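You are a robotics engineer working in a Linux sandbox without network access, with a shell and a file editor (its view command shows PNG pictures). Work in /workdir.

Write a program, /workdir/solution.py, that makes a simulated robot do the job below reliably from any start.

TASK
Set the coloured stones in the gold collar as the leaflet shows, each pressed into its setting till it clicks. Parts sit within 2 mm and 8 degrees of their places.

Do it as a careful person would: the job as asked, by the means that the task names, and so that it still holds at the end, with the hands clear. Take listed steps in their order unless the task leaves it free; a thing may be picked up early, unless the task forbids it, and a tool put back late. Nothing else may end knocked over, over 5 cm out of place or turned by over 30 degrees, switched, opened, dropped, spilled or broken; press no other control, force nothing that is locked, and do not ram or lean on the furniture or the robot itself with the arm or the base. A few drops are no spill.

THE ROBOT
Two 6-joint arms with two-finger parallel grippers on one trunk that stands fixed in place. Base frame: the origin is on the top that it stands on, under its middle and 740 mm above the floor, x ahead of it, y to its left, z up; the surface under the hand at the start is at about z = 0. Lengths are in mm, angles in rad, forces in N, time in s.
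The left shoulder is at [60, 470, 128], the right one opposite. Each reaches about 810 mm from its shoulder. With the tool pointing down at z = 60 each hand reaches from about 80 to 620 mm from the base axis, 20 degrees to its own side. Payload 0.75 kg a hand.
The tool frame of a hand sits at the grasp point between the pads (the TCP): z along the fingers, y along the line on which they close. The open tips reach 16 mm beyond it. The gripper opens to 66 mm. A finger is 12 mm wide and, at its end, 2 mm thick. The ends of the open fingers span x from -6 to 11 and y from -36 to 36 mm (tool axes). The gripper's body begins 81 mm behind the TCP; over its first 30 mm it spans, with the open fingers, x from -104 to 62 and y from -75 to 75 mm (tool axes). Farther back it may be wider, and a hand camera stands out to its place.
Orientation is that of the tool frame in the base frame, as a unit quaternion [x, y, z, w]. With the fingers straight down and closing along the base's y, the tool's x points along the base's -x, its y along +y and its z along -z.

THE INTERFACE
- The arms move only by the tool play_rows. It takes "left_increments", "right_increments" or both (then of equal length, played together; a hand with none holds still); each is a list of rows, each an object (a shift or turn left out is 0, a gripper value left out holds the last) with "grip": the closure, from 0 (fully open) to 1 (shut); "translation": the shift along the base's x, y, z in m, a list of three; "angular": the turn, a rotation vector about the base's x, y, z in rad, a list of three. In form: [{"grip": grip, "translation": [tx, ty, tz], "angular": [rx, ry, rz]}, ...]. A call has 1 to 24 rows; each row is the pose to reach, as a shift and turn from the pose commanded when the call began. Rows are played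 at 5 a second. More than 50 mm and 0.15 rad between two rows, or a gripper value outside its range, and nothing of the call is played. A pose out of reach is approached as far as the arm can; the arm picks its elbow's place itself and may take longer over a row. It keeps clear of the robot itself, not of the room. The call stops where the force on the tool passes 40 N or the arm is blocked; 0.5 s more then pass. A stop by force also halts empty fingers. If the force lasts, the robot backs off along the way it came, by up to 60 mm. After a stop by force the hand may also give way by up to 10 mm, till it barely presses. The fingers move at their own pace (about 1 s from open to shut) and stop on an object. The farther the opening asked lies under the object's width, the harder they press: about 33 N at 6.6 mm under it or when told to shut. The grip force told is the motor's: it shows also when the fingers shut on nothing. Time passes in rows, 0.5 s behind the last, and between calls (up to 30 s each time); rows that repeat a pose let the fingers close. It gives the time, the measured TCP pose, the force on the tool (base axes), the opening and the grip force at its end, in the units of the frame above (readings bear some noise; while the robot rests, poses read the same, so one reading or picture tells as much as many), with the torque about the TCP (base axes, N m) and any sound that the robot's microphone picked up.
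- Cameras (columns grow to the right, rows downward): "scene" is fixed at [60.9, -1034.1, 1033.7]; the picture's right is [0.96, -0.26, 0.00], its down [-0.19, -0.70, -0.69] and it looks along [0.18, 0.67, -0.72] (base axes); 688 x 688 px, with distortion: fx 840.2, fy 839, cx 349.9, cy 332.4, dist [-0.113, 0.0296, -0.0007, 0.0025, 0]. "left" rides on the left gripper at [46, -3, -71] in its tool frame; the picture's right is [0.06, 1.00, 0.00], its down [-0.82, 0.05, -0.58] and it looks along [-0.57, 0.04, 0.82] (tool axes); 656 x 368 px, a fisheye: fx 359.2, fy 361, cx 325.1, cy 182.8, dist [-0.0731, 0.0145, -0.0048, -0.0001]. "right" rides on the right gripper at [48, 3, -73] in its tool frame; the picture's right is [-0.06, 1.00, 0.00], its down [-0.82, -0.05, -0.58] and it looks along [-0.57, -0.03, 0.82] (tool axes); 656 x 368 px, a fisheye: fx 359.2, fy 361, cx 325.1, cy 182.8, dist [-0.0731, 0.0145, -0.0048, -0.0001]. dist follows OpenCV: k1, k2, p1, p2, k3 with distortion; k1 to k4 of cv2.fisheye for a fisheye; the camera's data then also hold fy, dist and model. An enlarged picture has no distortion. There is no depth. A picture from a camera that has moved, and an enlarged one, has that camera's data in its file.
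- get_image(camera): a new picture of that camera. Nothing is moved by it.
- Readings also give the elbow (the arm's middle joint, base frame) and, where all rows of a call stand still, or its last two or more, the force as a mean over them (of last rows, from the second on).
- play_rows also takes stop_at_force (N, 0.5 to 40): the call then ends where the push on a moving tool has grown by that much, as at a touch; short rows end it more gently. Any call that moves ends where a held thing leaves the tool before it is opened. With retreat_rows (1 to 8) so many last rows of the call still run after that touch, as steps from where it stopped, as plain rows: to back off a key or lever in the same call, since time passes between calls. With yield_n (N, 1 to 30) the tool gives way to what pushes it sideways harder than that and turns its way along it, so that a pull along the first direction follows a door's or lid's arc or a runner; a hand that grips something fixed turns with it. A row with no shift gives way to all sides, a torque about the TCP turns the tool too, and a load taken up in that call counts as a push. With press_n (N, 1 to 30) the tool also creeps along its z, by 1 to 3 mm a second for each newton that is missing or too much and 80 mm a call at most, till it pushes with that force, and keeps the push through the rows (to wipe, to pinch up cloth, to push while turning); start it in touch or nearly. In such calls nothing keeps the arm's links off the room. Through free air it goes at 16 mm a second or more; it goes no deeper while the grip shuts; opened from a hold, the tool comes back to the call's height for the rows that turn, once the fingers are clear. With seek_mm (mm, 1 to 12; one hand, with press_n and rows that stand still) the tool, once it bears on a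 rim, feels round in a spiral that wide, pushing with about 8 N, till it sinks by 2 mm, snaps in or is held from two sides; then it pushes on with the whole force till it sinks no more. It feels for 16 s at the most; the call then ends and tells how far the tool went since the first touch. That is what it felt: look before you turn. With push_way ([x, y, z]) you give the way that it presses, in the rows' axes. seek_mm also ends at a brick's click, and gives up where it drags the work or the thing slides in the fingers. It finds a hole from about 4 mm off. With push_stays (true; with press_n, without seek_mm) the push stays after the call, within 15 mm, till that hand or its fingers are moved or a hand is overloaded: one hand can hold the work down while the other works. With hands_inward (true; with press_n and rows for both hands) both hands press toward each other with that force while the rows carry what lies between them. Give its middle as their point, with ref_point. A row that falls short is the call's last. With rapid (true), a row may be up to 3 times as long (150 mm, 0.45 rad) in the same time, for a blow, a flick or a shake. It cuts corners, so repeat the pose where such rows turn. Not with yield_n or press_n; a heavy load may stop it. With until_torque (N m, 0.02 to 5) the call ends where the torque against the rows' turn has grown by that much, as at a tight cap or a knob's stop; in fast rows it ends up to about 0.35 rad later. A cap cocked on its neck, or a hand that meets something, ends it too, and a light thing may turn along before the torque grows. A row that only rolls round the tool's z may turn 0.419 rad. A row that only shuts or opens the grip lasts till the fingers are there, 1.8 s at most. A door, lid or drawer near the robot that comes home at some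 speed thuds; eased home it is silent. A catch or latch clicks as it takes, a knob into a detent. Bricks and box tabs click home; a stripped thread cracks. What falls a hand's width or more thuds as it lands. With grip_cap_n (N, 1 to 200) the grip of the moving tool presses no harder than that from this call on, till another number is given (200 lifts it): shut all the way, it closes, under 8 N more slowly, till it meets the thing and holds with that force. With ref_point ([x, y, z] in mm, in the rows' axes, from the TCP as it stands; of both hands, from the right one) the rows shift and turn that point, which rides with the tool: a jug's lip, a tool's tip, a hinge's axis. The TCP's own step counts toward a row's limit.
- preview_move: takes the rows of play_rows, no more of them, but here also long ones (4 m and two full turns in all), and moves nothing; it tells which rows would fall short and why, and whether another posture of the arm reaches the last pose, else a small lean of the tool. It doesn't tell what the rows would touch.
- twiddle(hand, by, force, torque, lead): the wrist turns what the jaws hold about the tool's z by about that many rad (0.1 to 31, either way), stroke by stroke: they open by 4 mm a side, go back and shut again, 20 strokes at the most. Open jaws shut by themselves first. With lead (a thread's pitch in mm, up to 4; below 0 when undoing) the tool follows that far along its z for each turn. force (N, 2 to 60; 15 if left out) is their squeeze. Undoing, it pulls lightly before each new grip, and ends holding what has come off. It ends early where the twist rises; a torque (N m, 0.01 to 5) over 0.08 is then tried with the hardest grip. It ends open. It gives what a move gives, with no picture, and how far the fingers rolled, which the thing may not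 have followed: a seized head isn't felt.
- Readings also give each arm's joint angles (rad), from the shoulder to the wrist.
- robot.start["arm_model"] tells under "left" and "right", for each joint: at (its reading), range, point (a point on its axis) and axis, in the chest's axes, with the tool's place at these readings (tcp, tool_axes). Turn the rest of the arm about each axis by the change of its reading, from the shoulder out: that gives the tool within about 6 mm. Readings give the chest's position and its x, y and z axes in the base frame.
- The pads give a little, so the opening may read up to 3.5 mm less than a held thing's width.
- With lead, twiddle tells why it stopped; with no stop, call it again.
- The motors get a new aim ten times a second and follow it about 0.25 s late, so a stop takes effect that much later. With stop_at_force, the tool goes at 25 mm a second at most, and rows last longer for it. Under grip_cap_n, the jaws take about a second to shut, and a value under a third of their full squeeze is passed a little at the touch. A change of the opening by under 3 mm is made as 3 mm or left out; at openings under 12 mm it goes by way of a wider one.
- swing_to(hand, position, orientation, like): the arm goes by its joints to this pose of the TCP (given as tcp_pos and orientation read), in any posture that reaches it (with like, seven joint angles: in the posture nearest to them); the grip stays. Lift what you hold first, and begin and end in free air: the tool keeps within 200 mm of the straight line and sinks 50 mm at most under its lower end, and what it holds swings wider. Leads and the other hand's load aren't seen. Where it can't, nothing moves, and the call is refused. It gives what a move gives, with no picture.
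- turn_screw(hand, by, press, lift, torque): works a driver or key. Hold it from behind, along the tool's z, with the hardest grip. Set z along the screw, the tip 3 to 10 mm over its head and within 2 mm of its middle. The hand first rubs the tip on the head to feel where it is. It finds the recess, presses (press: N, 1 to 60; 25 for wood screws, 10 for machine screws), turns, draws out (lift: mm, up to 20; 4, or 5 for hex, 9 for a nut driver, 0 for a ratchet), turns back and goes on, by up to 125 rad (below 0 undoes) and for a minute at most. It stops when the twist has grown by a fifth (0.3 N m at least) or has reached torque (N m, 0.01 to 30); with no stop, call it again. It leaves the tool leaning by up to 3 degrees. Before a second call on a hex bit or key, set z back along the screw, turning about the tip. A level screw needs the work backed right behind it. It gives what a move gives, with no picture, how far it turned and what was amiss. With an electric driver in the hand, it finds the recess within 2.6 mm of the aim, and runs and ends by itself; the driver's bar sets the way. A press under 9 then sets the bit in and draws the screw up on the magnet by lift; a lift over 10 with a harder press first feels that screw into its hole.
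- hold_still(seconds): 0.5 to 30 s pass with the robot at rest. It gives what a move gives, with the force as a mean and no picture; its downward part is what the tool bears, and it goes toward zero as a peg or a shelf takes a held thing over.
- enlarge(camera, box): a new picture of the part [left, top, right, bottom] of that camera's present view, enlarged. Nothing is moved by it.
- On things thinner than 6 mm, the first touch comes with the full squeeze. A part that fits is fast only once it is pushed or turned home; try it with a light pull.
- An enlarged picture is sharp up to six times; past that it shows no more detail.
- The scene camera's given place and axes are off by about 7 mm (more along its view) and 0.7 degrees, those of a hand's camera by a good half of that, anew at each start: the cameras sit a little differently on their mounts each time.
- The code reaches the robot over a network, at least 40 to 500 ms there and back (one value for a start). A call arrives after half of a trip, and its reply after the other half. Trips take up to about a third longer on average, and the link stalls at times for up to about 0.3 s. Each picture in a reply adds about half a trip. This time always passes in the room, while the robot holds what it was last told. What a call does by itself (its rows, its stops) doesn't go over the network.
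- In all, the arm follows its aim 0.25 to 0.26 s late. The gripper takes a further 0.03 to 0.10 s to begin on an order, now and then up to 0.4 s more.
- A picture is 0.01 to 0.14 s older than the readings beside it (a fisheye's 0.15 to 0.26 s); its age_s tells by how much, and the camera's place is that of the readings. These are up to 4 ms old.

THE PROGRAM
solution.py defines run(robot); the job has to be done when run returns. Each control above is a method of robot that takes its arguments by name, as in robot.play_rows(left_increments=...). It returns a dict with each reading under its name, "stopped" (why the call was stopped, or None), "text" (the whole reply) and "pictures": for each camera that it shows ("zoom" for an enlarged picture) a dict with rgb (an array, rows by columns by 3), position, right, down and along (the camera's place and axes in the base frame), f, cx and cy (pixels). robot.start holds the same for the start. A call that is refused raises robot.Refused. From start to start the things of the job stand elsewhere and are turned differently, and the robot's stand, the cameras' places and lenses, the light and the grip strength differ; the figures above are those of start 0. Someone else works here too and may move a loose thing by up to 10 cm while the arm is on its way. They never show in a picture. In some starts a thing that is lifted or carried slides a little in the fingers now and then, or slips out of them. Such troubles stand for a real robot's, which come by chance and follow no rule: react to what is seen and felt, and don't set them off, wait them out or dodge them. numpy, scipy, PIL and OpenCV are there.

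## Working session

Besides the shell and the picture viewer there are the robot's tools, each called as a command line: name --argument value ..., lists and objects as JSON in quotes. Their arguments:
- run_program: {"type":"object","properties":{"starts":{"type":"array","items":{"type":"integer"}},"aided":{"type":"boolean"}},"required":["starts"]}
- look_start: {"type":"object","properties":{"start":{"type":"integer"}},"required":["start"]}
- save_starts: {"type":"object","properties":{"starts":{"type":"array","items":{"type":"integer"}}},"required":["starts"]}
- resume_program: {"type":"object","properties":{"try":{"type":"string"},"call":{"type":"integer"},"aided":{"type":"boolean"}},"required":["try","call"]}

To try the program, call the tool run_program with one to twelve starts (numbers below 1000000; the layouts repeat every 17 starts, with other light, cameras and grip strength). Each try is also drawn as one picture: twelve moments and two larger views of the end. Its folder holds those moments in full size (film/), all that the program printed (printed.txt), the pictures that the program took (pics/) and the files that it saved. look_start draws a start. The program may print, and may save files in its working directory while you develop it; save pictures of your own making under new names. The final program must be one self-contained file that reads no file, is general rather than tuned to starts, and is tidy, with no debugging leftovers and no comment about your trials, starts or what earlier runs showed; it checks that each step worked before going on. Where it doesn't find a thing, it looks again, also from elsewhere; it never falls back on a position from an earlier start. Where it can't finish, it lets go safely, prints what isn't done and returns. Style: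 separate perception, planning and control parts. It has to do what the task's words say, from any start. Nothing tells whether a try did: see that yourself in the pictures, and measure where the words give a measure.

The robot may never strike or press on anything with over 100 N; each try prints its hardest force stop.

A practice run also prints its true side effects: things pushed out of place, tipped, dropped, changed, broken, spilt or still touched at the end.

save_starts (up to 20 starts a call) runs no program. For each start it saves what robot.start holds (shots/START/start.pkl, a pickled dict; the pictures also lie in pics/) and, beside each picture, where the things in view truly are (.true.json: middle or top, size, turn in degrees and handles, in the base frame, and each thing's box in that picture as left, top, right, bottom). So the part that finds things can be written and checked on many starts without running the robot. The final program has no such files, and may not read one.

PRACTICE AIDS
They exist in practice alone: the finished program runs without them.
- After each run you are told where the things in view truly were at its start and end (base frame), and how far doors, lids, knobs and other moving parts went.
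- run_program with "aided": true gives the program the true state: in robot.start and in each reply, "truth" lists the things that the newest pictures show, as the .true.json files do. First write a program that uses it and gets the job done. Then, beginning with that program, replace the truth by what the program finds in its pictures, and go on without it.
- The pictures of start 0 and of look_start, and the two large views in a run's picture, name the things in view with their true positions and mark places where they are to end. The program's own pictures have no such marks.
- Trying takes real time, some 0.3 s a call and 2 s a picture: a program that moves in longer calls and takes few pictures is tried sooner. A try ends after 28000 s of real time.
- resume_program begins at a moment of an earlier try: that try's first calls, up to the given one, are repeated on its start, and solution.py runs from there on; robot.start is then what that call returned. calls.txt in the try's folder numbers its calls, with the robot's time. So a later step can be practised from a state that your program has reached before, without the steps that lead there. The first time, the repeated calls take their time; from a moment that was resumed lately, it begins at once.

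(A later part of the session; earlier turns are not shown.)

```bash
cd /workdir && cat src/c_perception.py
```

```text
# ---------------------------------------------------------------------------
# Perception
# ---------------------------------------------------------------------------

class View:
    """A picture with its lens. given is the camera's pose as the robot tells it."""

    def __init__(self, picture):
        self.rgb = np.asarray(picture["rgb"])[..., :3].astype(np.float32)
        axes = np.array([picture["right"], picture["down"], picture["along"]]).T
        self.given = pose(picture["position"], orthonormal(axes))
        self.camera = self.given
        self.focal = np.array([picture["f"], picture.get("fy", picture["f"])], float)
        self.centre = np.array([picture["cx"], picture["cy"]], float)
        self.size = np.array(self.rgb.shape[1::-1])
        self.model = picture.get("model")
        self.dist = np.asarray(picture.get("dist", []), float)

    def project(self, points):
        """Pixels of points that are given in the camera's frame."""
        flat = points[..., :2] / np.maximum(points[..., 2:], 1e-3)
        if self.model == "fisheye":
            radius = np.linalg.norm(flat, axis=-1, keepdims=True) + 1e-12
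            angle = np.arctan(radius)
            bend = 1 + sum(k * angle ** (2 * i + 2) for i, k in enumerate(self.dist[:4]))
            flat = flat * angle * bend / radius
        elif self.dist.any():
            k1, k2, p1, p2, k3 = self.dist
            x, y = flat[..., 0], flat[..., 1]
            r2 = np.minimum(x * x + y * y, 1.5)
            bend = 1 + k1 * r2 + k2 * r2 ** 2 + k3 * r2 ** 3
            flat = np.stack([x * bend + 2 * p1 * x * y + p2 * (r2 + 2 * x * x),
                             y * bend + p1 * (r2 + 2 * y * y) + 2 * p2 * x * y], axis=-1)
        return flat * self.focal + self.centre

    def pixels(self, points):
        """Pixels of points that are given in the base frame."""
        return self.project(transform(inverse(self.camera), points))

    def on_plane(self, pixel, height):
        """The point at this height that a pixel of an undistorted picture shows."""
        ray = self.camera[:3, :3] @ np.r_[(pixel - self.centre) / self.focal, 1]
        return self.camera[:3, 3] + ray * (height - self.camera[2, 3]) / min(ray[2], -1e-3)

    def shows(self, pixels, margin=3):
        return ((pixels > margin) & (pixels < self.size - 1 - margin)).all(axis=-1)

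    def box_around(self, points):
        """A square part of the picture that holds these points, as far as it can."""
        pixels = self.pixels(points)
        low, high = pixels.min(axis=0), pixels.max(axis=0)
        side = int(np.clip((high - low).max(), self.size[0] / 6, self.size.min()))
        corner = np.clip((low + high - side) / 2, 0, self.size - side).astype(int)
        return [int(value) for value in (*corner, *(corner + side))]

    def from_above(self, middle, half_size, height, step):
        """The plane at this height as a map (rows along x, columns along y), and its points."""
        span = np.arange(-half_size, half_size + step / 2, step)
        x, y = np.meshgrid(middle[0] + span, middle[1] + span, indexing="ij")
        points = np.stack([x, y, np.full_like(x, height)], axis=-1)
        pixels = np.clip(self.pixels(points), -10, 5000).astype(np.float32)
        return cv2.remap(self.rgb, pixels[..., 0], pixels[..., 1], cv2.INTER_LINEAR), points


def smooth(image, sigma=0.8):
    return cv2.GaussianBlur(np.ascontiguousarray(image, np.float32), (0, 0), sigma)


def sample(image, pixels):
    return map_coordinates(image, [pixels[..., 1], pixels[..., 0]], order=1, mode="nearest")


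def image_normals(view, to_camera, points, tangents, outward):
    """Unit normals, in the picture, of edges with these tangents."""
    pixels = view.project(transform(to_camera, points))
    along = unit(view.project(transform(to_camera, points + 0.1 * tangents)) - pixels)
    normals = np.c_[-along[:, 1], along[:, 0]]
    beside = view.project(transform(to_camera, points + 0.1 * outward)) - pixels
    return normals * np.sign((beside * normals).sum(axis=1, keepdims=True))


def falling_edges(image, pixels, normals, width, least):
    """Where the image falls most steeply along each normal, and whether that is a clear edge."""
    offsets = np.arange(-width - 1, width + 1.01, 0.5)
    profiles = sample(image, pixels[:, None] + normals[:, None] * offsets[None, :, None])
    slope = -2 * np.gradient(profiles, axis=1)
    peak = np.clip(slope.argmax(axis=1), 1, len(offsets) - 2)
    before, at, after = (slope[np.arange(len(peak)), peak + i] for i in (-1, 0, 1))
    offset = offsets[peak] + 0.25 * (before - after) / np.minimum(before - 2 * at + after, -1e-6)
    clear = (at > least) & (np.abs(offset) < width)
    return pixels + normals * np.where(clear, offset, 0)[:, None], clear


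@dataclass
class Fit:
    frame: np.ndarray
    matched: int
    share: float
    covariance: np.ndarray


def fit_frame(view, start, spread, measure, widths, expected=None, pivot=(0, 0, 0)):
    """Fit a thing's frame to its edges in a picture.

    measure(to_camera, width) gives points on the thing's edges, their normals in the picture, the
    pixels at which the edges were found and which of them are clear. spread tells how far the
    frame may lie from expected: shifts of the pivot and turns about it, in base axes.
    """
    frame = start
    expected = start if expected is None else expected
    to_view = inverse(view.camera)
    at_pivot = pose(pivot)
    prior = np.diag(np.asarray(spread, float) ** -2.0)
    for width in widths:
        points, normals, found, clear = measure(to_view @ frame, width)
        total = len(points)
        points, normals, found = points[clear], normals[clear], found[clear]
        scale = max(width / 5, 0.5)
        for _ in range(5):
            placed = transform(frame, points)
            seen = transform(to_view, placed)
            error = ((view.project(seen) - found) * normals).sum(axis=1)
            gain = normals * view.focal / seen[:, 2:]
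            by_shift = np.c_[gain, -(gain * seen[:, :2]).sum(axis=1) / seen[:, 2]] @ to_view[:3, :3]
            jacobian = np.c_[by_shift, np.cross(placed - transform(frame, pivot), by_shift)]
            weight = 1 / (1 + (error / scale) ** 2) ** 2 / (2 * scale) ** 2
            information = jacobian.T @ (jacobian * weight[:, None]) + prior
            pull = prior @ difference(expected @ at_pivot, frame @ at_pivot)
            step = np.linalg.solve(information, pull - jacobian.T @ (weight * error))
            frame = shifted(frame @ at_pivot, step) @ inverse(at_pivot)
    matched = int((np.abs(error) < max(1.0, widths[-1] / 2.5)).sum())
    return Fit(frame, matched, matched / max(total, 1), np.linalg.inv(information))


# --- Fingers (the grip frame has the tool's axes and lies midway between the fingers' ends) ---

TIP_IN_TOOL = np.array([9.0, 0.0, 16.0])


def finger_corners(opening, side, length):
    """Corners of a finger's outline as its hand's camera sees it, from the back round the end."""
    near = np.array([5.05, side * (opening + 0.25) / 2, 0])
    outer, far = near + [0, side * 1.45, 0], near - [10.1, 0, 0]
    return np.array([outer + length * np.array([0.203, side * 0.416, -1]), outer, near, far,
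                     far + length * np.array([-0.173, 0, -1])])


def finger_mask(view, grip, opening):
    """The pixels that the fingers cover, with a margin."""
    mask = np.zeros(view.rgb.shape[:2], np.uint8)
    to_camera = inverse(view.camera) @ grip
    for side in (-1, 1):
        corners = finger_corners(opening, side, 60)
        closing = [corners[-1] + [0, side * 150, 0], corners[0] + [0, side * 150, 0]]
        outline = view.project(transform(to_camera, np.vstack([corners, closing])))
        cv2.fillPoly(mask, [np.clip(outline, -20000, 20000).astype(np.int32)], 1)
    size = 2 * int(0.008 * view.focal[0]) + 3
    return cv2.dilate(mask, np.ones((size, size), np.uint8))


def fit_fingers(view, grip, opening):
    """Find the grip frame near grip by the dark fingers' outlines."""
    points, tangents = [], []
    for side in (-1, 1):
        corners = finger_corners(opening, side, 22)
        for a, b, count in zip(corners, corners[1:], (24, 2, 16, 24)):
            points.append(a + (b - a) * np.linspace(0, 1, count + 2)[1:-1, None])
            tangents.append(np.tile(side * unit(b - a), (count, 1)))
    points, tangents = np.vstack(points), np.vstack(tangents)
    darkness = -np.log(smooth(view.rgb.max(axis=2)) + 30)

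    def outline(to_camera):
        pixels = view.project(transform(to_camera, points))
        along = unit(view.project(transform(to_camera, points + 0.1 * tangents)) - pixels)
        return pixels, np.c_[-along[:, 1], along[:, 0]]

    def measure(to_camera, width):
        pixels, normals = outline(to_camera)
        found, clear = falling_edges(darkness, pixels, normals, width, 0.04)
        return points, normals, found, clear & view.shows(pixels)

    pixels, normals = outline(inverse(view.camera) @ grip)
    reach = np.arange(-0.14, 0.14, 0.005) * view.focal[0]
    shifts = np.stack(np.meshgrid(reach, reach), axis=-1).reshape(-1, 1, 2)
    contrast = (sample(darkness, pixels + shifts - 8 * normals)
                - sample(darkness, pixels + shifts + 8 * normals))
    shift = shifts[np.clip(contrast, -0.3, 0.3).mean(axis=1).argmax(), 0]
    depth = (inverse(view.camera) @ grip)[2, 3]
    start = pose(view.camera[:3, :3] @ np.r_[shift * depth / view.focal, 0]) @ grip
    return fit_frame(view, start, [6, 6, 6, 0.003, 0.003, 0.007], measure, (20, 12, 6, 3, 3), grip)


# --- Collar ---

def goldness(rgb):
    red, green, blue = np.moveaxis(rgb, -1, 0)
    return np.clip(7 * ((np.minimum(red, 1.35 * green) - blue) / (rgb.sum(axis=-1) + 40) - 0.08), 0, 1)


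def find_collar(view, middle, reach, yaws, glare=0.0):
    """The collar's rough frame, by matching its shape on a map of the view, and the match (0 to 1).

    glare is how much washed-out pixels count as gold.
    """
    step, half = 2.0, 140.0
    top, points = view.from_above(middle, reach + half, COLLAR_TOP, step)
    gold = np.maximum(goldness(top), glare * np.clip((top[..., 0] - 185) / 40, 0, 1)).astype(np.float32)
    span = np.arange(-half, half + 1, step)
    x, y = np.meshgrid(span, span, indexing="ij")
    radius = np.hypot(x, y)
    best = (-1.0, None)
    for yaw in yaws:
        angle = wrap(np.arctan2(y, -x) + yaw)
        edge = collar_radius(angle)
        plate = (np.abs(angle) < 1.45) & (radius > NECK_RADIUS) & (radius < edge)
        around = (np.abs(angle) < 1.45) & (radius > NECK_RADIUS - 25) & (radius < edge + 14) & ~plate
        template = (plate / plate.sum() - around / around.sum()).astype(np.float32)
        _, score, _, (column, row) = cv2.minMaxLoc(cv2.matchTemplate(gold, template, cv2.TM_CCORR))
        if score > best[0]:
            best = (score, level_pose(points[row + len(span) // 2, column + len(span) // 2], yaw))
    return best[1], best[0]


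def plate_edges():
    """Points, tangents and outward directions along the plate's outer and inner edge."""
    half = np.r_[np.arange(0.3, 59, 0.6), np.arange(67, 80, 0.5)]
    outer, inner = np.radians(np.r_[-half, half]), np.radians(np.arange(-80, 80.1, 1.2))
    rim, neck = collar_point(collar_radius(outer), outer), collar_point(NECK_RADIUS, inner)
    ahead = np.vstack([collar_point(collar_radius(outer + 1e-3), outer + 1e-3),
                       collar_point(NECK_RADIUS, inner + 1e-3)])
    points = np.vstack([rim, neck])
    return points, unit(ahead - points), unit(np.vstack([rim, -neck]))


def bezel_edges(settings):
    """Points, tangents and inward directions along the top of the bezels' chamfers."""
    parts = [(np.zeros((0, 3)),) * 3]
    for setting in settings:
        ring = setting.shape.outline(36, 0.95 if setting.shape is SQUARE else 1.1)
        points = transform(setting.local, np.c_[ring, np.full(len(ring), BEZEL_HEIGHT)])
        parts.append((points, unit(np.roll(points, 1, axis=0) - np.roll(points, -1, axis=0)),
                      unit(points.mean(axis=0) - points)))
    return [np.vstack(part) for part in zip(*parts)]


def cover_stones(mask, view, frames_and_shapes):
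    """Add to a mask the pixels that these stones cover, with a margin."""
    for frame, shape in frames_and_shapes:
        grown = (shape.body - [0, 0, 6]) * 1.2 + [0, 0, 6]
        pixels = np.clip(view.pixels(transform(frame, grown)), -20000, 20000)
        cv2.fillConvexPoly(mask, cv2.convexHull(pixels.astype(np.int32)), 1)


def fit_collar(view, start, spread, widths, hidden, empty_settings, pivot, expected=None):
    """Fit the collar's frame to the plate's outline and, once close, to the empty bezels."""
    plate = smooth(2 * view.rgb[..., 0] - view.rgb[..., 2], 0.7)
    shade = smooth(np.log(view.rgb[..., 1] + 10), 0.6)
    outline, bezels = plate_edges(), bezel_edges(empty_settings)

    def measure(to_camera, width):
        groups = [(outline, plate, 7.0, 0.45)] + [(bezels, shade, 0.04, 0.0)] * (width <= 4)
        parts = []
        for (points, tangents, outward), image, least, bloom in groups:
            normals = image_normals(view, to_camera, points, tangents, outward)
            pixels = view.project(transform(to_camera, points))
            usable = view.shows(pixels) & (sample(hidden, pixels) == 0)
            pixels, normals = pixels[usable], normals[usable]
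            found, clear = falling_edges(image, pixels, normals, width, least)
            clear &= sample(hidden, found) == 0
            parts.append((points[usable], normals, found - bloom * normals, clear))
        return [np.concatenate(part) for part in zip(*parts)]

    return fit_frame(view, start, spread, measure, widths, expected, pivot)


# --- Stones ---

HUES = {"red": (0, 16), "yellow": (49, 13), "green": (112, 32), "teal": (178, 20), "blue": (226, 22)}
TINTS = {"red": (1, -0.6, -0.4), "yellow": (0.5, 0.5, -1), "green": (-0.4, 1, -0.6),
         "teal": (-1, 0.5, 0.5), "blue": (-0.7, -0.3, 1), "white": (0.1, 0.1, 0.8)}


def colour_masks(rgb):
    """Each colour with the pixels that have it; white comes at several levels of brightness."""
    hue, saturation, value = np.moveaxis(cv2.cvtColor(smooth(rgb) / 255, cv2.COLOR_RGB2HSV), -1, 0)
    masks = [(colour, (np.abs(wrap(hue - middle, 360)) < spread) & (saturation > 0.45) & (value > 0.12))
             for colour, (middle, spread) in HUES.items()]
    return masks + [("white", (saturation < 0.25) & (value > level)) for level in np.geomspace(0.13, 0.92, 14)]


def stone_blobs(mask):
    """Middles of the stone-sized, rounded patches on a map with 1 mm to the pixel."""
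    def disc(size):
        return cv2.getStructuringElement(cv2.MORPH_ELLIPSE, (size, size))

    mask = cv2.morphologyEx(mask.astype(np.uint8), cv2.MORPH_CLOSE, disc(3))
    for contour in cv2.findContours(mask, cv2.RETR_CCOMP, cv2.CHAIN_APPROX_SIMPLE)[0]:
        if cv2.contourArea(contour) < 150:
            cv2.drawContours(mask, [contour], -1, 1, -1)
    mask = cv2.morphologyEx(mask, cv2.MORPH_OPEN, disc(5))
    for contour in cv2.findContours(mask, cv2.RETR_LIST, cv2.CHAIN_APPROX_SIMPLE)[0]:
        hull = cv2.moments(cv2.convexHull(contour))
        area, radius = cv2.contourArea(contour), cv2.minEnclosingCircle(contour)[1]
        if 100 < hull["m00"] < 750 and area > 0.8 * hull["m00"] and area > 1.3 * radius ** 2:
            column, row = hull["m10"] / hull["m00"], hull["m01"] / hull["m00"]
            if mask[round(row), round(column)]:
                yield np.array([row, column])


def silhouette(view, to_camera, shape, count=64):
    """Evenly spaced points on a stone's outline in a picture, their pixels and outward normals."""
    pixels = view.project(transform(to_camera, shape.body))
    hull = cv2.convexHull(pixels.astype(np.float32), returnPoints=False)[:, 0]
    hull = np.r_[hull, hull[0]]
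    length = np.r_[0, np.cumsum(np.linalg.norm(np.diff(pixels[hull], axis=0), axis=1))]
    stations = np.arange(count) * length[-1] / count
    points = np.stack([np.interp(stations, length, axis) for axis in shape.body[hull].T], axis=1)
    pixels = view.project(transform(to_camera, points))
    along = unit(np.roll(pixels, 1, axis=0) - np.roll(pixels, -1, axis=0))
    normals = np.c_[-along[:, 1], along[:, 0]]
    return points, pixels, normals * np.sign(((pixels - pixels.mean(axis=0)) * normals).sum())


def tint_image(view, colour):
    return smooth(view.rgb @ np.array(TINTS[colour], np.float32), max(0.8, view.focal[0] / 1500))


def fit_stone(view, tint, shape, start, spread, search, hidden, expected=None):
    """Fit a stone's frame to its outline, which is sought up to search mm from that of start."""
    per_mm = view.focal[0] / (inverse(view.camera) @ start)[2, 3]
    widths = [max(mm * per_mm, 2.0) for mm in (search, search / 2, search / 4, 0.35, 0.25)]
    _, pixels, normals = silhouette(view, inverse(view.camera) @ start, shape)
    level = np.median(sample(tint, (pixels + pixels.mean(axis=0)) / 2))
    ground = np.median(sample(tint, pixels + (search + 1) * per_mm * normals))
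    contrast = max(level - ground, 15)
    flattened = np.minimum(tint, ground + 0.25 * contrast)

    def measure(to_camera, width):
        points, pixels, normals = silhouette(view, to_camera, shape)
        usable = view.shows(pixels) & (sample(hidden, pixels) == 0)
        image = flattened if width > widths[-2] else tint
        found, clear = falling_edges(image, pixels[usable], normals[usable], width, 0.015 * contrast)
        return points[usable], normals[usable], found, clear

    return fit_frame(view, start, spread, measure, widths, expected, (0, 0, STONE_HEIGHT / 2))


def stone_patches(view, collar, middle, half_size):
    """Colour and place of each patch near middle that could be a stone."""
    top, points = view.from_above(middle, half_size, floor_height(collar, middle) + STONE_HEIGHT / 2, 1.0)
    eye, patches = view.camera[:3, 3], []
    for colour, mask in colour_masks(top):
        for blob in stone_blobs(mask):
            ray = points[0, 0] + [*blob, 0] - eye
            for floor in (COLLAR_TOP, BOARD_TOP, TRAY_FLOOR):
                place = eye + ray * (floor + STONE_HEIGHT / 2 - eye[2]) / ray[2]
                if floor_height(collar, place) >= floor:
                    break
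            if all(name != colour or distance(place, other) > 8 for name, other in patches):
                patches.append((colour, place))
    return patches


def recognise(view, colour, place, hidden):
    """The upright stone of this colour whose middle shows at place, or None if there is none."""
    tint = tint_image(view, colour)
    foot, spread = place - [0, 0, STONE_HEIGHT / 2], [6, 6, 4, 0.004, 0.004, 0.4]
    fits = [(fit_stone(view, tint, shape, level_pose(foot, yaw), spread, 2.5, hidden), shape)
            for name, shape, _, _ in LEAFLET if name == colour
            for yaw in np.arange(0, shape.symmetry + 0.01, 0.53)]
    fit, shape = max(fits, key=lambda pair: pair[0].matched)
    return Stone(colour, shape, fit.frame, 1 - fit.share) if fit.share > 0.6 and fit.matched > 30 else None


def obstacles_around(view, stone, hidden):
    """Points near a stone where something stands out from the floor."""
    own = hidden.copy()
    cover_stones(own, view, [(stone.frame, stone.shape)])
    top, points = view.from_above(stone.place, 30, stone.place[2], 1.0)
    pixels = view.pixels(points)
    usable = view.shows(pixels) & (sample(own, pixels) == 0)
    floor = np.median(top[usable], axis=0)
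    stands_out = (top > 1.5 * floor + 12).any(axis=2) & usable
    return points[cv2.morphologyEx(stands_out.astype(np.uint8), cv2.MORPH_OPEN, np.ones((2, 2))) > 0]
```

```bash
cd /workdir && cat src/d_planning.py src/e_arm.py src/f_motion.py
```

```text
# ---------------------------------------------------------------------------
# Planning
# ---------------------------------------------------------------------------

GRIP_HEIGHT = 4.0
CARRY_HEIGHT = COLLAR_TOP + STONE_HEIGHT + 11
HAND_CORNERS = np.array([[-104.0, -75.0], [90.0, 75.0]])
MAST_RADIUS = 45.0
ARM_FOOT_RADIUS = 60.0


def crowding(arm, collar, grip):
    """How far the hand's body would reach toward the mast, its arm's foot or the leaflet behind the board."""
    overlap = 0.0
    for middle, radius in (((0, 0), MAST_RADIUS), (arm.shoulder, ARM_FOOT_RADIUS)):
        local = transform(inverse(grip), [middle[0], middle[1], grip[2, 3]])[:2]
        gap = np.linalg.norm(local - np.clip(local, *HAND_CORNERS))
        overlap += max(radius + 25 - gap, 0)
    corners = [[x, y, 0] for x in HAND_CORNERS[:, 0] for y in HAND_CORNERS[:, 1]]
    behind = transform(inverse(collar) @ grip, corners)[:, 0].max() - BOARD_CORNERS[1, 0]
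    return overlap + max(behind - 60, 0)


def cheapest(arm, collar, options):
    """Of (cost, grip frame) options the reachable frame with the least cost and crowding, or None."""
    ranked = sorted(options, key=lambda option: option[0] + crowding(arm, collar, option[1]))
    return next((grip for _, grip in ranked if arm.posture(grip) is not None), None)


def plan_parking(arm):
    return down_pose([arm.shoulder[0] + 240, arm.shoulder[1], 190], 0.0)


def plan_view(arm, collar, target, height, yaw):
    """A grip frame this far above target from which the camera sees it, best along yaw."""
    options = []
    for turn in np.radians(np.arange(-180, 180, 20)):
        for slant in np.radians([32, 40, 47, 53]):
            for aside in np.radians([0, -22, 22]):
                way = yaw + turn + aside
                camera = target[:2] - (height + 89) * np.tan(slant) * heading(way)
                grip = down_pose([*(camera + 40 * heading(yaw + turn)), target[2] + height], yaw + turn)
                if distance(grip[:3, 3], arm.shoulder) < arm.REACH:
                    options.append((30 * abs(turn) + 30 * slant + 15 * abs(aside), grip))
    return cheapest(arm, collar, options)


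def plan_grasp(arm, collar, stone, obstacles, best_yaw):
    """The grip frame and the opening for taking a stone by its narrow sides, clear of obstacles."""
    def room(grip):
        local = transform(inverse(grip), obstacles.reshape(-1, 3))
        return np.abs(local[np.abs(local[:, 0]) < 8, 1]).min(initial=40) - stone.shape.half_width

    step = stone.shape.symmetry or np.pi / 12
    yaws = (yaw_of(stone.frame) if stone.shape.symmetry else best_yaw) + np.arange(0, 6.28, step)
    grips = [down_pose(transform(stone.frame, [0, 0, GRIP_HEIGHT]), yaw) for yaw in yaws]
    grip = cheapest(arm, collar, [(6 * max(11 - room(grip), 0) + 4 * abs(wrap(yaw - best_yaw)), grip)
                                  for yaw, grip in zip(yaws, grips)])
    if grip is None:
        raise Setback(f"the {stone} is out of the {arm.side} arm's reach")
    return grip, 2 * stone.shape.half_width + np.clip(2 * (room(grip) - 4), 6, 11)


def plan_rest(arm, collar, stones):
    """A grip frame for setting a stone down on the board's free corner, which both arms reach."""
    side = -np.sign(collar[1, 3])
    spots = [transform(collar, [x, side * y, BOARD_TOP - COLLAR_TOP])
             for x, y in ((-112, 102), (-124, 76), (-86, 110))]
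    options = []
    for rank, spot in enumerate(spots):
        gap = min([distance(stone.place, spot) for stone in stones], default=100)
        for turn in np.radians(np.arange(-180, 180, 20)):
            grip = down_pose(spot + [0, 0, GRIP_HEIGHT], yaw_of(arm.grip) + turn)
            options.append((20 * rank + 10 * max(32 - gap, 0) + 4 * abs(turn), grip))
    grip = cheapest(arm, collar, options)
    if grip is None:
        raise Setback(f"the {arm.side} arm reaches no free place on the board")
    return grip


def search_places(collar, last_seen):
    """Where to look for a stone: where one was last seen, beside the board, then all over the bench."""
    beside = [(-40, -260), (-40, 260)]
    elsewhere = [(x, y) for y in (-220, 220, -60, 60, -380, 380) for x in (-130, 30)]
    places = [transform(collar, [x, y, 0]) for x, y in beside + elsewhere]
    return [np.r_[place[:2], TRAY_FLOOR] for place in last_seen + places]
# ---------------------------------------------------------------------------
# Control
# ---------------------------------------------------------------------------

class Setback(Exception):
    """A step did not work out."""


class Kinematics:
    """An arm's chain of joints, from the robot's model of it."""

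    def __init__(self, start, side):
        model = start["arm_model"][side]
        self.used = [i for i, axis in enumerate(model["axis"]) if np.linalg.norm(axis) > 0.5]
        chest = pose(start["chest position"], orthonormal(np.array(start["chest axes"]).T))
        self.home = np.array(model["at"], float)[self.used]
        self.limits = np.array(model["range"], float)[self.used]
        self.points = transform(chest, np.array(model["point"])[self.used])
        self.axes = unit(np.array(model["axis"], float)[self.used]) @ chest[:3, :3].T
        self.tool = chest @ pose(model["tcp"], orthonormal(np.array(model["tool_axes"]).T))

    def forward(self, joints, offset=np.eye(4)):
        """The frame that lies at offset from the tool, and its Jacobian."""
        moved, axes, points = np.eye(4), [], []
        for axis, point, turn in zip(self.axes, self.points, joints - self.home):
            axes.append(moved[:3, :3] @ axis)
            points.append(transform(moved, point))
            turned = rotation(axis * turn)
            moved = moved @ pose(point - turned @ point, turned)
        frame = moved @ self.tool @ offset
        axes = np.array(axes)
        return frame, np.vstack([np.cross(axes, frame[:3, 3] - points).T, axes.T])


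def solve_joints(forward, goal, joints):
    """Joint angles near joints for which forward gives goal, and the distance that remains."""
    weight = np.r_[1, 1, 1, 200, 200, 200]
    for _ in range(60):
        frame, jacobian = forward(joints)
        error, jacobian = weight * difference(goal, frame), weight[:, None] * jacobian
        if np.abs(error).max() < 0.005:
            break
        step = np.linalg.solve(jacobian.T @ jacobian + 4 * np.eye(6), jacobian.T @ error)
        joints = joints + step * min(1, 0.3 / np.abs(step).max())
    return joints, float(np.linalg.norm(error))


class Calibration:
    """How an arm's true grip frame and camera follow from its joint readings.

    The errors are: the joints' zeros (6), the arm's place (3), the camera's turn (3) and shift
    (3) on the hand, and the sag of shoulder and elbow per 100 mm of lever (2).
    """

    SPREAD = np.r_[0.02, 0.02, 0.02, 0.04, 0.04, 0.05, [12] * 3, [0.008] * 3, [5] * 3, 0.002, 0.002]

    def __init__(self, kinematics, given_camera):
        self.kinematics = kinematics
        self.mount = inverse(kinematics.tool) @ given_camera
        self.grip_in_camera = inverse(self.mount) @ pose(TIP_IN_TOOL)
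        self.errors = np.zeros(len(self.SPREAD))
        self.sightings = []

    def joints_of(self, given_camera, near):
        return solve_joints(lambda q: self.kinematics.forward(q, self.mount), given_camera, near)[0]

    def forward(self, joints, offset, errors=None):
        """The true frame that lies at offset from the camera, and its Jacobian."""
        errors = self.errors if errors is None else errors
        levers = self.kinematics.forward(joints)[1][2, 1:3]
        joints = joints + errors[:6] + np.r_[0, -levers / 100 * errors[15:], 0, 0, 0]
        mount = self.mount @ step_pose(np.r_[errors[12:15], errors[9:12]])
        frame, jacobian = self.kinematics.forward(joints, mount @ offset)
        return pose(errors[6:9]) @ frame, jacobian

    def camera(self, joints):
        return self.forward(joints, np.eye(4))[0]

    def add(self, joints, point, seen):
        """Take in that the frame at offset point from the camera truly lay at seen."""
        self.sightings.append((joints, point, seen))
        noise = np.r_[0.6, 0.6, 0.6, 0.004, 0.004, 0.004]

        def residuals(errors):
            misses = [difference(seen, self.forward(joints, point, errors)[0]) / noise
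                      for joints, point, seen in self.sightings]
            return np.concatenate(misses + [errors / self.SPREAD])

        self.errors = least_squares(residuals, self.errors, x_scale=self.SPREAD, loss="soft_l1",
                                    f_scale=3, max_nfev=12).x
class Arm:
    """One arm with its camera, steered by where its grip frame truly is.

    Friction lets each joint trail its aim by PLAY and the load lets it sag. The aims allow for
    both; the sag is learnt anew with every move.
    """

    PLAY = np.array([0.003, 0.015, 0.009, 0.004, 0.005, 0.004])
    STIFFNESS = np.array([45, 330, 280, 10, 40, 10]) * 1e3
    SHAKE = (0.02, -0.016, 0.012, -0.009, 0.006, -0.004, 0.0)
    FULL_OPENING = 66.0
    REACH = 585.0

    def __init__(self, robot, side):
        self.robot, self.side = robot, side
        self.lens = View(robot.start["pictures"][side])
        self.kinematics = Kinematics(robot.start, side)
        self.calibration = Calibration(self.kinematics, self.lens.given)
        self.shoulder = self.kinematics.points[1]
        self.load, self.clicked = None, False
        self.read(robot.start)
        self.aim, self.sag = self.joints.copy(), np.zeros(6)

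    def read(self, reply):
        def reading(name):
            return np.array(reply[f"{self.side}_{name}"], float)

        tool = pose(reading("tcp_pos"), Rotation.from_quat(reading("orientation")).as_matrix())
        near = reading("joint angles")[self.kinematics.used]
        self.joints = solve_joints(self.kinematics.forward, tool, near)[0]
        self.opening, self.push = float(reading("opening")), float(reading("contact_force")[2])
        self.clicked |= any(word in str(reply.get("heard")) for word in ("snap", "click"))

    def forward(self, joints, offset=np.eye(4)):
        """The true frame that lies at offset from the grip frame, and its Jacobian."""
        return self.calibration.forward(joints, self.calibration.grip_in_camera @ offset)

    @property
    def grip(self):
        return self.forward(self.joints)[0]

    def posture(self, goal):
        """Joint angles that put the grip frame at goal, or None where it is out of reach."""
        bearing = np.arctan2(*(goal[:3, 3] - self.shoulder)[1::-1])
        guess = np.array([bearing, 0.2, 1.7, 0, 1.2, wrap(bearing - yaw_of(goal))])
        joints, miss = solve_joints(self.forward, goal, guess)
        low, high = self.kinematics.limits.T
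        return joints if miss < 0.5 and (low + 0.08 < joints).all() and (joints < high - 0.08).all() else None

    def hidden(self, view):
        return finger_mask(view, self.grip, self.opening)

    def look(self, points=None):
        """A picture from the hand's camera: the whole view, or enlarged round these points."""
        if points is None:
            picture = self.robot.get_image(camera=self.side)["pictures"][self.side]
        else:
            self.lens.camera = self.calibration.camera(self.joints)
            box = self.lens.box_around(points)
            picture = self.robot.enlarge(camera=self.side, box=box)["pictures"]["zoom"]
        view = View(picture)
        self.joints = self.calibration.joints_of(view.given, self.joints)
        view.camera = self.calibration.camera(self.joints)
        return view

    def play(self, aims, opening=None):
        """Send the joints' aims as rows."""
        for first in range(0, len(aims), 24):
            chunk = aims[first:first + 24]
            origin = self.kinematics.forward(self.aim)[0]
            steps = [difference(self.kinematics.forward(aim)[0], origin) for aim in chunk]
            rows = [{"translation": (step[:3] / 1000).tolist(), "angular": step[3:].tolist()}
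                    for step in steps]
            if opening is not None:
                rows[0]["grip"] = float(np.clip(1 - opening / self.FULL_OPENING, 0, 1))
            reply = self.robot.play_rows(**{f"{self.side}_increments": rows})
            self.read(reply)
            self.aim = chunk[-1]
            if reply["stopped"]:
                self.aim = self.joints - self.sag
                raise Setback(f"the {self.side} arm was stopped: {reply['stopped']}")

    def move(self, goal, opening=None, stride=30.0):
        """Take the grip frame to goal, its height changing evenly on the way."""
        end = self.posture(goal)
        if end is None:
            raise Setback(f"a place is out of the {self.side} arm's reach")
        start, height = self.joints, self.grip[2, 3]
        tools = [self.kinematics.forward(joints)[0] for joints in np.linspace(start, end, 9)]
        steps = np.array([difference(*pair) for pair in zip(tools[1:], tools)])
        count = int(8 * max(np.linalg.norm(steps[:, :3], axis=1).max() / stride,
                            np.linalg.norm(steps[:, 3:], axis=1).max() / 0.115)) + 1
        path = [start]
        for share in np.arange(1, count + 1) / count:
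            joints = start + share * (end - start)
            frame = self.forward(joints)[0]
            frame[2, 3] = height + share * (goal[2, 3] - height)
            path.append(solve_joints(self.forward, frame, joints)[0])
        leads = self.PLAY * np.clip(np.diff(path, axis=0) / 0.001, -1, 1)
        aims = list(np.array(path[1:]) - self.sag + leads)
        self.play(aims + [aims[-1], end - self.sag], opening)
        self.sag = self.sag + 0.7 * (self.joints - end) * (np.abs(self.joints - start) > 0.005)

    def set_opening(self, opening):
        self.play([self.aim] * 3, opening)

    def rise(self, height, opening=None):
        """Go straight up till the grip frame is at least this high."""
        grip = self.grip
        if grip[2, 3] < height - 3:
            self.move(down_pose([*grip[:2, 3], height], yaw_of(grip)), opening)

    def line_up(self, offset, target, tolerance=0.4):
        """Trim the wrist till the shoulder alone would lower the frame at offset onto target.

        A fading shake leaves a joint in the middle of its play, where it then stays.
        """
        for _ in range(10):
            frame, jacobian = self.forward(self.joints, offset)
            way = jacobian[:3, 1] / jacobian[2, 1]
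            miss = target - frame[:3, 3] - way * (target[2] - frame[2, 3])
            if np.linalg.norm(miss) < tolerance:
                return
            change = np.r_[0, 0, 0, np.linalg.solve(jacobian[:2, 3:5], miss[:2]), 0]
            trimmed = np.abs(change) > 0.001
            end = self.joints + change
            aim = np.where(trimmed, end - self.sag, self.aim)
            self.play([aim + trimmed * swing for swing in self.SHAKE])
            self.sag = self.sag + 0.6 * trimmed * (self.joints - end)

    def lower(self, depth):
        """Let the shoulder alone lower the hand by depth, or till it rests on something."""
        per_mm = np.eye(6)[1] / -self.forward(self.joints)[1][2, 1]
        aim = self.aim.copy()
        aim[1] = self.joints[1] - self.sag[1] + self.PLAY[1]
        self.play([aim + per_mm * depth * share for share in (0.1, 0.4, 0.7, 1, 1)])

    def press(self, most):
        """Press straight down ever harder, till a click is heard or the force is most; then ease off."""
        resting = self.aim
        per_newton = -self.forward(self.joints)[1][2] / self.STIFFNESS
        for force in np.arange(5, most + 1, 4):
            if self.clicked or self.push > most - 4:
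                break
            self.play([resting + force * per_newton] * 2)
        self.play([resting])

    def holds(self, stone):
        """Whether the shut fingers stand as far apart as this stone is wide."""
        return -4.5 < self.opening - 2 * stone.shape.half_width < 1.5
```

```bash
cd /workdir && cat src/g_job.py; cat dev.py; cat off.py; cat sheet.py
```

```text
class Jeweller:
    """Does the job. The arm nearer to the collar sets the stones; the other one passes some to it."""

    def __init__(self, robot):
        self.robot = robot
        self.arms = [Arm(robot, "left"), Arm(robot, "right")]
        self.settings = [Setting(colour, shape, radius, np.radians(angle))
                         for colour, shape, radius, angles in LEAFLET for angle in angles]
        self.stones, self.last_seen = [], []
        self.collar = self.setter = self.working = None

    def work(self):
        for arm in sorted(self.arms, key=lambda arm: abs(arm.grip[1, 3])):
            arm.move(plan_parking(arm), Arm.FULL_OPENING)
        self.locate_collar()
        for setting in self.settings:
            for _ in range(8):
                try:
                    self.fill(setting)
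                    break
                except Setback as setback:
                    print(f"{setting}: {setback}")
                    self.recover()

    def fill(self, setting):
        if not setting.filled:
            stone = self.find(setting.kind)
            if self.arm_for(stone.place) is not self.setter:
                helper = self.arm_for(stone.place)
                self.pick(helper, stone)
                stone = self.put_down(helper)
            self.pick(self.setter, stone, yaw_of(self.collar @ setting.local))
            self.insert(setting)
        if not setting.clicked:
            self.press_home(setting)
        print(f"{setting}: clicked")

    # --- Sharing the bench ---

    def arm_for(self, place):
        if distance(place, self.setter.shoulder) < Arm.REACH - 25:
            return self.setter
        return min(self.arms, key=lambda arm: distance(place, arm.shoulder))

    def use(self, arm):
        """Park the other arm and make this one ready."""
        if self.working not in (None, arm):
            self.park()
        self.working = arm
        if not arm.calibration.sightings:
            self.calibrate(arm)

    def park(self):
        self.working.rise(CARRY_HEIGHT + 25)
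        self.working.move(plan_parking(self.working), Arm.FULL_OPENING)
        self.working = None

    def recover(self):
        """Bring the working hand back to a known state: empty and above the work."""
        arm = self.working
        if arm is None:
            return
        try:
            if arm.load and arm.holds(arm.load):
                self.put_down(arm)
            elif arm.load:
                self.last_seen = [arm.grip[:3, 3]]
        except Setback as setback:
            print(setback)
        if arm.load:
            arm.set_opening(2 * arm.load.shape.half_width + 7)
            arm.load = None
        arm.rise(CARRY_HEIGHT + 15)

    # --- Finding the collar ---

    def locate_collar(self):
        for _ in range(3):
            view = View(self.robot.get_image(camera="scene")["pictures"]["scene"])
            rough, score = find_collar(view, (300, 0), 330, np.radians(np.arange(-180, 180, 6)))
            if score > 0.45:
                yaws = yaw_of(rough) + np.radians(np.arange(-5, 6))
                self.collar = find_collar(view, rough[:2, 3], 10, yaws)[0]
                self.setter = min(self.arms, key=lambda arm: distance(rough[:3, 3], arm.shoulder))
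                return
        raise Setback("the collar is not in view")

    def sight_collar(self, arm, view, start, spread, widths, pivot):
        """The collar's frame as this view shows it, or None; the arm's calibration learns from it."""
        hidden = arm.hidden(view)
        standing = [(self.collar @ setting.local, setting.shape) for setting in self.settings if setting.filled]
        if arm.load:
            standing.append((arm.grip @ arm.load.frame, arm.load.shape))
        cover_stones(hidden, view, standing)
        empty = [setting for setting in self.settings if not setting.filled]
        fit = fit_collar(view, start, spread, widths, hidden, empty, pivot)
        if fit.share < 0.5 or fit.matched < 50:
            return None
        seen = inverse(view.camera) @ fit.frame @ pose(pivot)
        arm.calibration.add(arm.joints, seen, self.collar @ pose(pivot))
        return inverse(view.camera) @ fit.frame

    def calibrate(self, arm):
        """Learn where the arm's fingers and camera truly are by looking at the collar from several sides."""
        bib, yaw = transform(self.collar, BIB_MIDDLE), yaw_of(self.collar)
        ahead = yaw if arm is self.setter else np.arctan2(*(bib - arm.shoulder)[1::-1])
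        brightest = 0
        for height, turn in ((120, 0), (90, 1), (90, -1), (70, 0.5), (140, -0.5), (100, 1.5), (100, -1.5)):
            grip = plan_view(arm, self.collar, bib, height, ahead + turn)
            if grip is None or len(arm.calibration.sightings) >= 3:
                continue
            arm.move(grip, Arm.FULL_OPENING)
            view = arm.look()
            fingers = copy(view)
            fingers.rgb = brightest = np.maximum(brightest, view.rgb)
            fit = fit_fingers(fingers, arm.grip, arm.opening)
            if fit.share > 0.7:
                arm.calibration.grip_in_camera = inverse(view.camera) @ fit.frame
            rough, _ = find_collar(view, self.collar[:2, 3], 44, yaw + np.radians(np.arange(-10, 11, 2)), 0.8)
            for start in (rough, self.collar):
                spread, widths = [10, 10, 10, 0.06, 0.06, 0.06], (20, 14, 8, 4, 3, 2)
                if self.sight_collar(arm, view, start, spread, widths, BIB_MIDDLE) is not None:
                    break
        if not arm.calibration.sightings:
            raise Setback(f"the {arm.side} camera does not make out the collar")

    # --- Finding stones ---

    def find(self, kind):
        """A loose stone of this kind, searching the bench if none is known."""
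        places = iter(search_places(self.collar, self.last_seen))
        self.last_seen = []
        while not any(stone.kind == kind for stone in self.stones):
            place = next(places, None)
            if place is None:
                raise Setback("no such stone was found")
            self.survey(place)
        return min((stone for stone in self.stones if stone.kind == kind),
                   key=lambda stone: distance(stone.place, self.setter.shoulder))

    def loose_patches(self, view, middle, radius):
        """The patches near middle that are not stones in their settings."""
        seats = [transform(self.collar @ setting.local, [0, 0, 0]) for setting in self.settings if setting.filled]
        return [(colour, place) for colour, place in stone_patches(view, self.collar, middle, radius + 15)
                if distance(place, middle) < radius and all(distance(place, seat) > 10 for seat in seats)]

    def note(self, stone):
        self.stones = [known for known in self.stones if distance(known.place, stone.place) > 12] + [stone]

    def survey(self, middle):
        """Look over the bench round middle and note the stones there."""
        arm = min(self.arms, key=lambda arm: distance(middle, arm.shoulder))
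        self.use(arm)
        grip = plan_view(arm, self.collar, middle, 180, yaw_of(self.collar))
        if grip is None:
            return
        arm.rise(CARRY_HEIGHT + 15)
        arm.move(grip, Arm.FULL_OPENING)
        places = [place for _, place in self.loose_patches(arm.look(), middle, 170)]
        while places:
            group = [place for place in places if distance(place, places[0]) < 130]
            places = [place for place in places if distance(place, places[0]) >= 130]
            view = arm.look(np.vstack([around(place, 22) for place in group]))
            hidden = arm.hidden(view)
            for colour, place in self.loose_patches(view, middle, 170):
                stone = recognise(view, colour, place, hidden)
                if stone:
                    self.note(stone)

    def sight_stone(self, arm, stone, radius):
        """The stone as the hand's camera shows it now, and the obstacles round it."""
        view = arm.look(around(stone.place, radius))
        hidden = arm.hidden(view)
        places = [place for colour, place in self.loose_patches(view, stone.place, radius) if colour == stone.colour]
        for place in sorted(places, key=lambda place: distance(place, stone.place)):
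            seen = recognise(view, stone.colour, place, hidden)
            if seen and seen.kind == stone.kind:
                return seen, obstacles_around(view, seen, hidden)
        self.last_seen = [stone.place]
        raise Setback("the stone is not where it was")

    # --- Handling stones ---

    def pick(self, arm, stone, best_yaw=None):
        """Take a stone, looking at it again from above and from close by."""
        self.use(arm)
        best_yaw = yaw_of(arm.grip) if best_yaw is None else best_yaw
        self.stones.remove(stone)
        grip, _ = plan_grasp(arm, self.collar, stone, np.zeros((0, 3)), best_yaw)
        arm.rise(CARRY_HEIGHT + 10)
        arm.move(raised(grip, CARRY_HEIGHT + 15 - grip[2, 3]), Arm.FULL_OPENING)
        stone, obstacles = self.sight_stone(arm, stone, 32)
        grip, opening = plan_grasp(arm, self.collar, stone, obstacles, yaw_of(grip))
        if abs(wrap(yaw_of(grip) - yaw_of(arm.grip))) > 0.3:
            arm.move(raised(grip, CARRY_HEIGHT + 5 - grip[2, 3]), opening)
        arm.move(raised(grip, 16), opening)
        stone, _ = self.sight_stone(arm, stone, 20)
        turn = wrap(yaw_of(stone.frame) - yaw_of(grip), stone.shape.symmetry) if stone.shape.symmetry else 0
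        grip = down_pose(transform(stone.frame, [0, 0, GRIP_HEIGHT]), yaw_of(grip) + turn)
        if distance(grip[:3, 3], arm.grip[:3, 3]) > 3:
            arm.move(raised(grip, 14))
        self.last_seen = [stone.place]
        arm.move(grip, stride=8)
        if arm.grip[2, 3] > grip[2, 3] + 1.5:
            arm.move(grip)
        if arm.grip[2, 3] > grip[2, 3] + 3:
            raise Setback("the fingers did not get down beside the stone")
        arm.set_opening(0)
        x, _, z = (inverse(arm.grip) @ stone.frame)[:3, 3]
        arm.load = Stone(stone.colour, stone.shape, pose([x, 0, z], DOWN))
        if not arm.holds(arm.load):
            raise Setback("the fingers did not close on the stone")
        self.last_seen = []

    def carry(self, arm, frame):
        """Take the held stone, just clear of everything, to above this frame."""
        lift = arm.load.frame[2, 3]
        arm.rise(CARRY_HEIGHT + lift)
        arm.move(raised(frame, CARRY_HEIGHT - frame[2, 3]) @ inverse(arm.load.frame))
        if not arm.holds(arm.load):
            raise Setback("the stone slipped out of the fingers")

    def let_go(self, arm):
        """Open the fingers just clear of the held stone and lift them; gives the stone as it was left."""
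        stone = Stone(arm.load.colour, arm.load.shape, arm.grip @ arm.load.frame)
        arm.set_opening(2 * stone.shape.half_width + 6)
        arm.load = None
        arm.rise(arm.grip[2, 3] + 22)
        return stone

    def put_down(self, arm):
        """Set the held stone down on the board, and give it as it lies there."""
        grip = plan_rest(arm, self.collar, self.stones)
        frame = level_pose(grip[:3, 3] - [0, 0, GRIP_HEIGHT], yaw_of(grip))
        self.carry(arm, frame)
        arm.move(raised(frame, 5) @ inverse(arm.load.frame))
        arm.lower((arm.grip @ arm.load.frame)[2, 3] - BOARD_TOP + 3)
        stone = self.let_go(arm)
        self.note(stone)
        return stone

    def measure_load(self, arm):
        """See how the stone sits between the fingers."""
        stone = arm.load
        view = arm.look(around((arm.grip @ stone.frame @ pose([0, 0, 6]))[:3, 3], 18))
        fit = fit_stone(view, tint_image(view, stone.colour), stone.shape, arm.grip @ stone.frame,
                        [2, 2, 2, 0.004, 0.004, 0.1], 2.5, arm.hidden(view))
        if fit.share < 0.6 or fit.matched < 16:
            raise Setback("the stone does not sit well in the fingers")
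        stone.frame = inverse(arm.grip) @ fit.frame

    def insert(self, setting):
        """Lower the held stone into its setting and let go of it."""
        arm, seat = self.setter, self.collar @ setting.local
        arm.clicked = False
        for nudge in ((0, 0), (0, 0), (0.9, 0), (-0.9, 0), (0, 0.9), (0, -0.9)):
            self.carry(arm, seat @ pose([setting.radius - 38, 0, 0]))
            self.measure_load(arm)
            self.carry(arm, seat)
            view = arm.look()
            seen = self.sight_collar(arm, view, self.collar, [2, 2, 2, 0.01, 0.01, 0.01], (12, 8, 4, 3, 2),
                                     setting.local[:3, 3])
            if seen is None:
                print(f"{setting}: the collar is hard to make out from here")
            found = seat if seen is None else arm.calibration.camera(arm.joints) @ seen @ setting.local
            rim = found @ pose([*nudge, BEZEL_HEIGHT])
            arm.move(raised(rim, 3.5) @ inverse(arm.load.frame))
            arm.line_up(arm.load.frame, rim[:3, 3])
            arm.lower((arm.grip @ arm.load.frame)[2, 3] - rim[2, 3] + 6)
            if arm.clicked or (arm.grip @ arm.load.frame)[2, 3] < rim[2, 3] - 1:
                arm.press(10)
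                setting.filled, setting.clicked = True, arm.clicked
                self.let_go(arm)
                return
            print(f"{setting}: the stone met the bezel's rim")
        raise Setback("the stone does not go into its setting")

    def press_home(self, setting):
        """Press on the stone with the shut fingers till it clicks."""
        arm, seat = self.setter, self.collar @ setting.local
        self.use(arm)
        top = transform(seat, [0, 0, STONE_HEIGHT + 1])
        if distance(arm.grip[:3, 3], top) > 10:
            arm.rise(CARRY_HEIGHT + 10)
            arm.move(down_pose(top + [0, 0, 20], yaw_of(seat)))
        arm.set_opening(0)
        arm.clicked = False
        arm.move(down_pose(top + [0, 0, 4], yaw_of(seat)))
        arm.line_up(np.eye(4), top, 0.8)
        arm.lower(arm.grip[2, 3] - top[2] + 4)
        if not arm.clicked and abs(arm.grip[2, 3] - top[2]) > 2.5:
            setting.filled, self.last_seen = False, [top]
            raise Setback("the stone does not sit in its setting")
        try:
            arm.press(38)
        finally:
            setting.clicked = arm.clicked
        arm.rise(CARRY_HEIGHT + 10)
        if not setting.clicked:
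            raise Setback("no click was heard")

    def finish(self):
        """Let go, take the hands away and tell what is left undone."""
        try:
            self.recover()
            if self.working:
                self.park()
        except Setback as setback:
            print(setback)
        undone = [str(setting) for setting in self.settings if not setting.clicked]
        print("Not done: " + "; ".join(undone) if undone else "All stones are set and have clicked.")


def run(robot):
    jeweller = Jeweller(robot)
    try:
        jeweller.work()
    except Setback as setback:
        print(setback)
    jeweller.finish()
import pickle,time,sys,traceback
np.set_printoptions(suppress=True,linewidth=200,precision=2)
LOG=[];MOVES=[];OUT=open('dev.txt','w');T0=time.time()
DEG=np.r_[1,1,1,57.3,57.3,57.3]
_print=print
def dev(*a): _print(*a,file=OUT,flush=True)
def print(*a):
    dev('>>',*a)
    if not str(a[0]).endswith('clicked'): _print(*a)
class Spy:
    def __init__(s,robot): s._r=robot;s.start=robot.start;s.Refused=robot.Refused;s.last=None;s.n=0
    def __getattr__(s,n):
        f=getattr(s._r,n)
        def g(**k):
            r=f(**k);s.last=r;s.n+=1
            odd=[l for l in r['text'].split('\n') if not l.startswith(('left','right','chest','time','truth')) and n not in('enlarge','get_image')]
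            if odd: dev('   TEXT',s.n,[o[:300] for o in odd])
            return r
        return g
def wrapm(cls,name,after):
    f=getattr(cls,name)
    def g(self,*a,**k):
        r=f(self,*a,**k);after(self,r,*a,**k);return r
    setattr(cls,name,g)
def _look(self,v,points=None):
    r=self.robot.last;tag=sys._getframe(2).f_code.co_name;pic=dict(list(r['pictures'].values())[0]);pic['rgb']=cv2.imencode('.png',np.asarray(pic['rgb']))[1]
    LOG.append(dict(tag=tag,call=self.robot.n,side=self.side,pic=pic,camera=v.camera,joints=self.joints,opening=self.opening,truth=r.get('truth'),grip=self.grip,load=copy(self.load) and (self.load.colour,self.load.shape.name,self.load.frame.copy()),collar=JOB.collar,filled=[x.filled for x in JOB.settings]))
    dev(f' [{len(LOG)-1}] call {self.robot.n} {self.side} {tag}')
wrapm(Arm,'look',_look)
def _mv(self,r,goal,*a,**k):
    d=difference(self.grip,goal);MOVES.append((self.side,self.joints,self.posture(goal),self.sag,d,sys._getframe(2).f_code.co_name))
    if np.linalg.norm(d[:3])>5: dev('  move off',d*DEG,sys._getframe(2).f_code.co_name)
wrapm(Arm,'move',_mv)
def _lower(self,r,depth):
    f=self.grip@self.load.frame if self.load else self.grip
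    near=min((JOB.collar@x.local for x in JOB.settings),key=lambda s:distance(s[:3,3],f[:3,3]))
    dev('  lowered',round(depth,1),transform(inverse(near),f[:3,3]),self.push,sys._getframe(2).f_code.co_name)
wrapm(Arm,'lower',_lower)
def _lu(self,r,offset,target,tolerance=0):
    f,j=self.forward(self.joints,offset);way=j[:3,1]/j[2,1];dev('  lined',target-f[:3,3]-way*(target[2]-f[2,3]),'call',self.robot.n)
wrapm(Arm,'line_up',_lu)
def _play(self,r,*a,**k):
    if sys._getframe(2).f_code.co_name=='press': dev('    push',round(self.push),round(self.grip[2,3],1),self.clicked)
wrapm(Arm,'play',_play)
def wrapf(name,after):
    f=globals()[name]
    def g(*a,**k):
        r=f(*a,**k);after(r,*a,**k);return r
    globals()[name]=g
wrapf('fit_collar',lambda r,v,st,sp,w,h,e,piv:dev('  collar',difference(r.frame@pose(piv),JOB.collar@pose(piv))*DEG,r.matched,round(r.share,2)))
wrapf('fit_fingers',lambda r,v,g,o:dev('  fingers',(inverse(g)@r.frame)[:3,3],round(r.share,2)))
wrapf('recognise',lambda r,v,c,p,h:dev('  rec',c,p.round(),r and (r.shape.name,r.frame[:3,3].round(1),round(np.degrees(yaw_of(r.frame))),round(r.misfit,2))) if r or c!='white' else None)
def _fs(r,v,t,sh,start,*a,**k):
    if sys._getframe(2).f_code.co_name=='measure_load': dev('  load',(inverse(start)@r.frame)[:3,3],np.degrees(rotation_vector((inverse(start)@r.frame)[:3,:3])),r.matched,round(r.share,2))
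wrapf('fit_stone',_fs)
wrapm(Jeweller,'pick',lambda s,r,arm,*a:dev('  picked',arm.load,arm.load.frame[:3,3],arm.opening,'call',s.robot.n))
def run(robot):
    global JOB
    robot=Spy(robot);JOB=Jeweller(robot)
    try:
        try: JOB.work()
        except Setback as e: print(e)
        JOB.finish()
    finally:
        pickle.dump((LOG,MOVES),open('log.pkl','wb'));dev('real',round(time.time()-T0),'cpu',round(time.process_time()))
exec(open('/workdir/solution.py').read())
import pickle,time,glob,sys
from PIL import Image
np.set_printoptions(suppress=True,linewidth=200,precision=2)
SH={x.name:x for x in(ROUND,SQUARE,OVAL)}
def load(run): return pickle.load(open(glob.glob(f'/workdir/runs/{run}*')[0]+'/log.pkl','rb'))
def V(l):
    p=dict(l['pic']);p['rgb']=cv2.imdecode(p['rgb'],1);v=View(p);v.camera=l['camera'];return v
def hid(v,l): return finger_mask(v,l['grip'],l['opening'])
def overlay(v,frame,shape,tint=None,size=330,crop=True):
    tc=inverse(v.camera)@frame;pts,px,n=silhouette(v,tc,shape);im=v.rgb.clip(0,255).astype(np.uint8).copy()
    c=px.mean(0);r=max(np.abs(px-c).max()*1.4,20);k=size/(2*r)
    im=cv2.warpAffine(im,np.array([[k,0,size/2-k*c[0]],[0,k,size/2-k*c[1]]]),(size,size),flags=cv2.INTER_CUBIC)
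    res=np.zeros(len(px))
    if tint is not None:
        fo,cl=falling_edges(tint,px,n,max(2.5,.5*v.focal[0]/tc[2,3]),.5);res=((fo-px)*n).sum(1)
    for a,b,e in zip(px,n,res):
        a=(a-c)*k+size/2;cv2.line(im,tuple(a.round().astype(int)),tuple((a+b*e*k*8).round().astype(int)),(255,255,0),1)
    return im
def save(ims,cols=4):
    ims=ims+[ims[0]*0]*(-len(ims)%cols);Image.fromarray(np.vstack([np.hstack(ims[i:i+cols]) for i in range(0,len(ims),cols)])).save('/workdir/tmp/m.png')
import cv2,sys,pickle,numpy as np
from PIL import Image,ImageDraw
L=pickle.load(open(f'/workdir/runs/{sys.argv[1]}/log.pkl','rb'))[0];H=int(sys.argv[2]);idx=[int(x) for x in sys.argv[3:]]
x=y=0;W=Image.new('RGB',(1300,H*8))
for i in idx:
    im=Image.fromarray(cv2.imdecode(L[i]['pic']['rgb'],1));im=im.resize((im.width*H//im.height,H),Image.LANCZOS);ImageDraw.Draw(im).text((3,3),f"{i} {L[i]['tag']}",fill=(255,0,255))
    if x+im.width>1300: x=0;y+=H
    W.paste(im,(x,y));x+=im.width
W.crop((0,0,1300,y+H)).save('/workdir/tmp/m.png')
```

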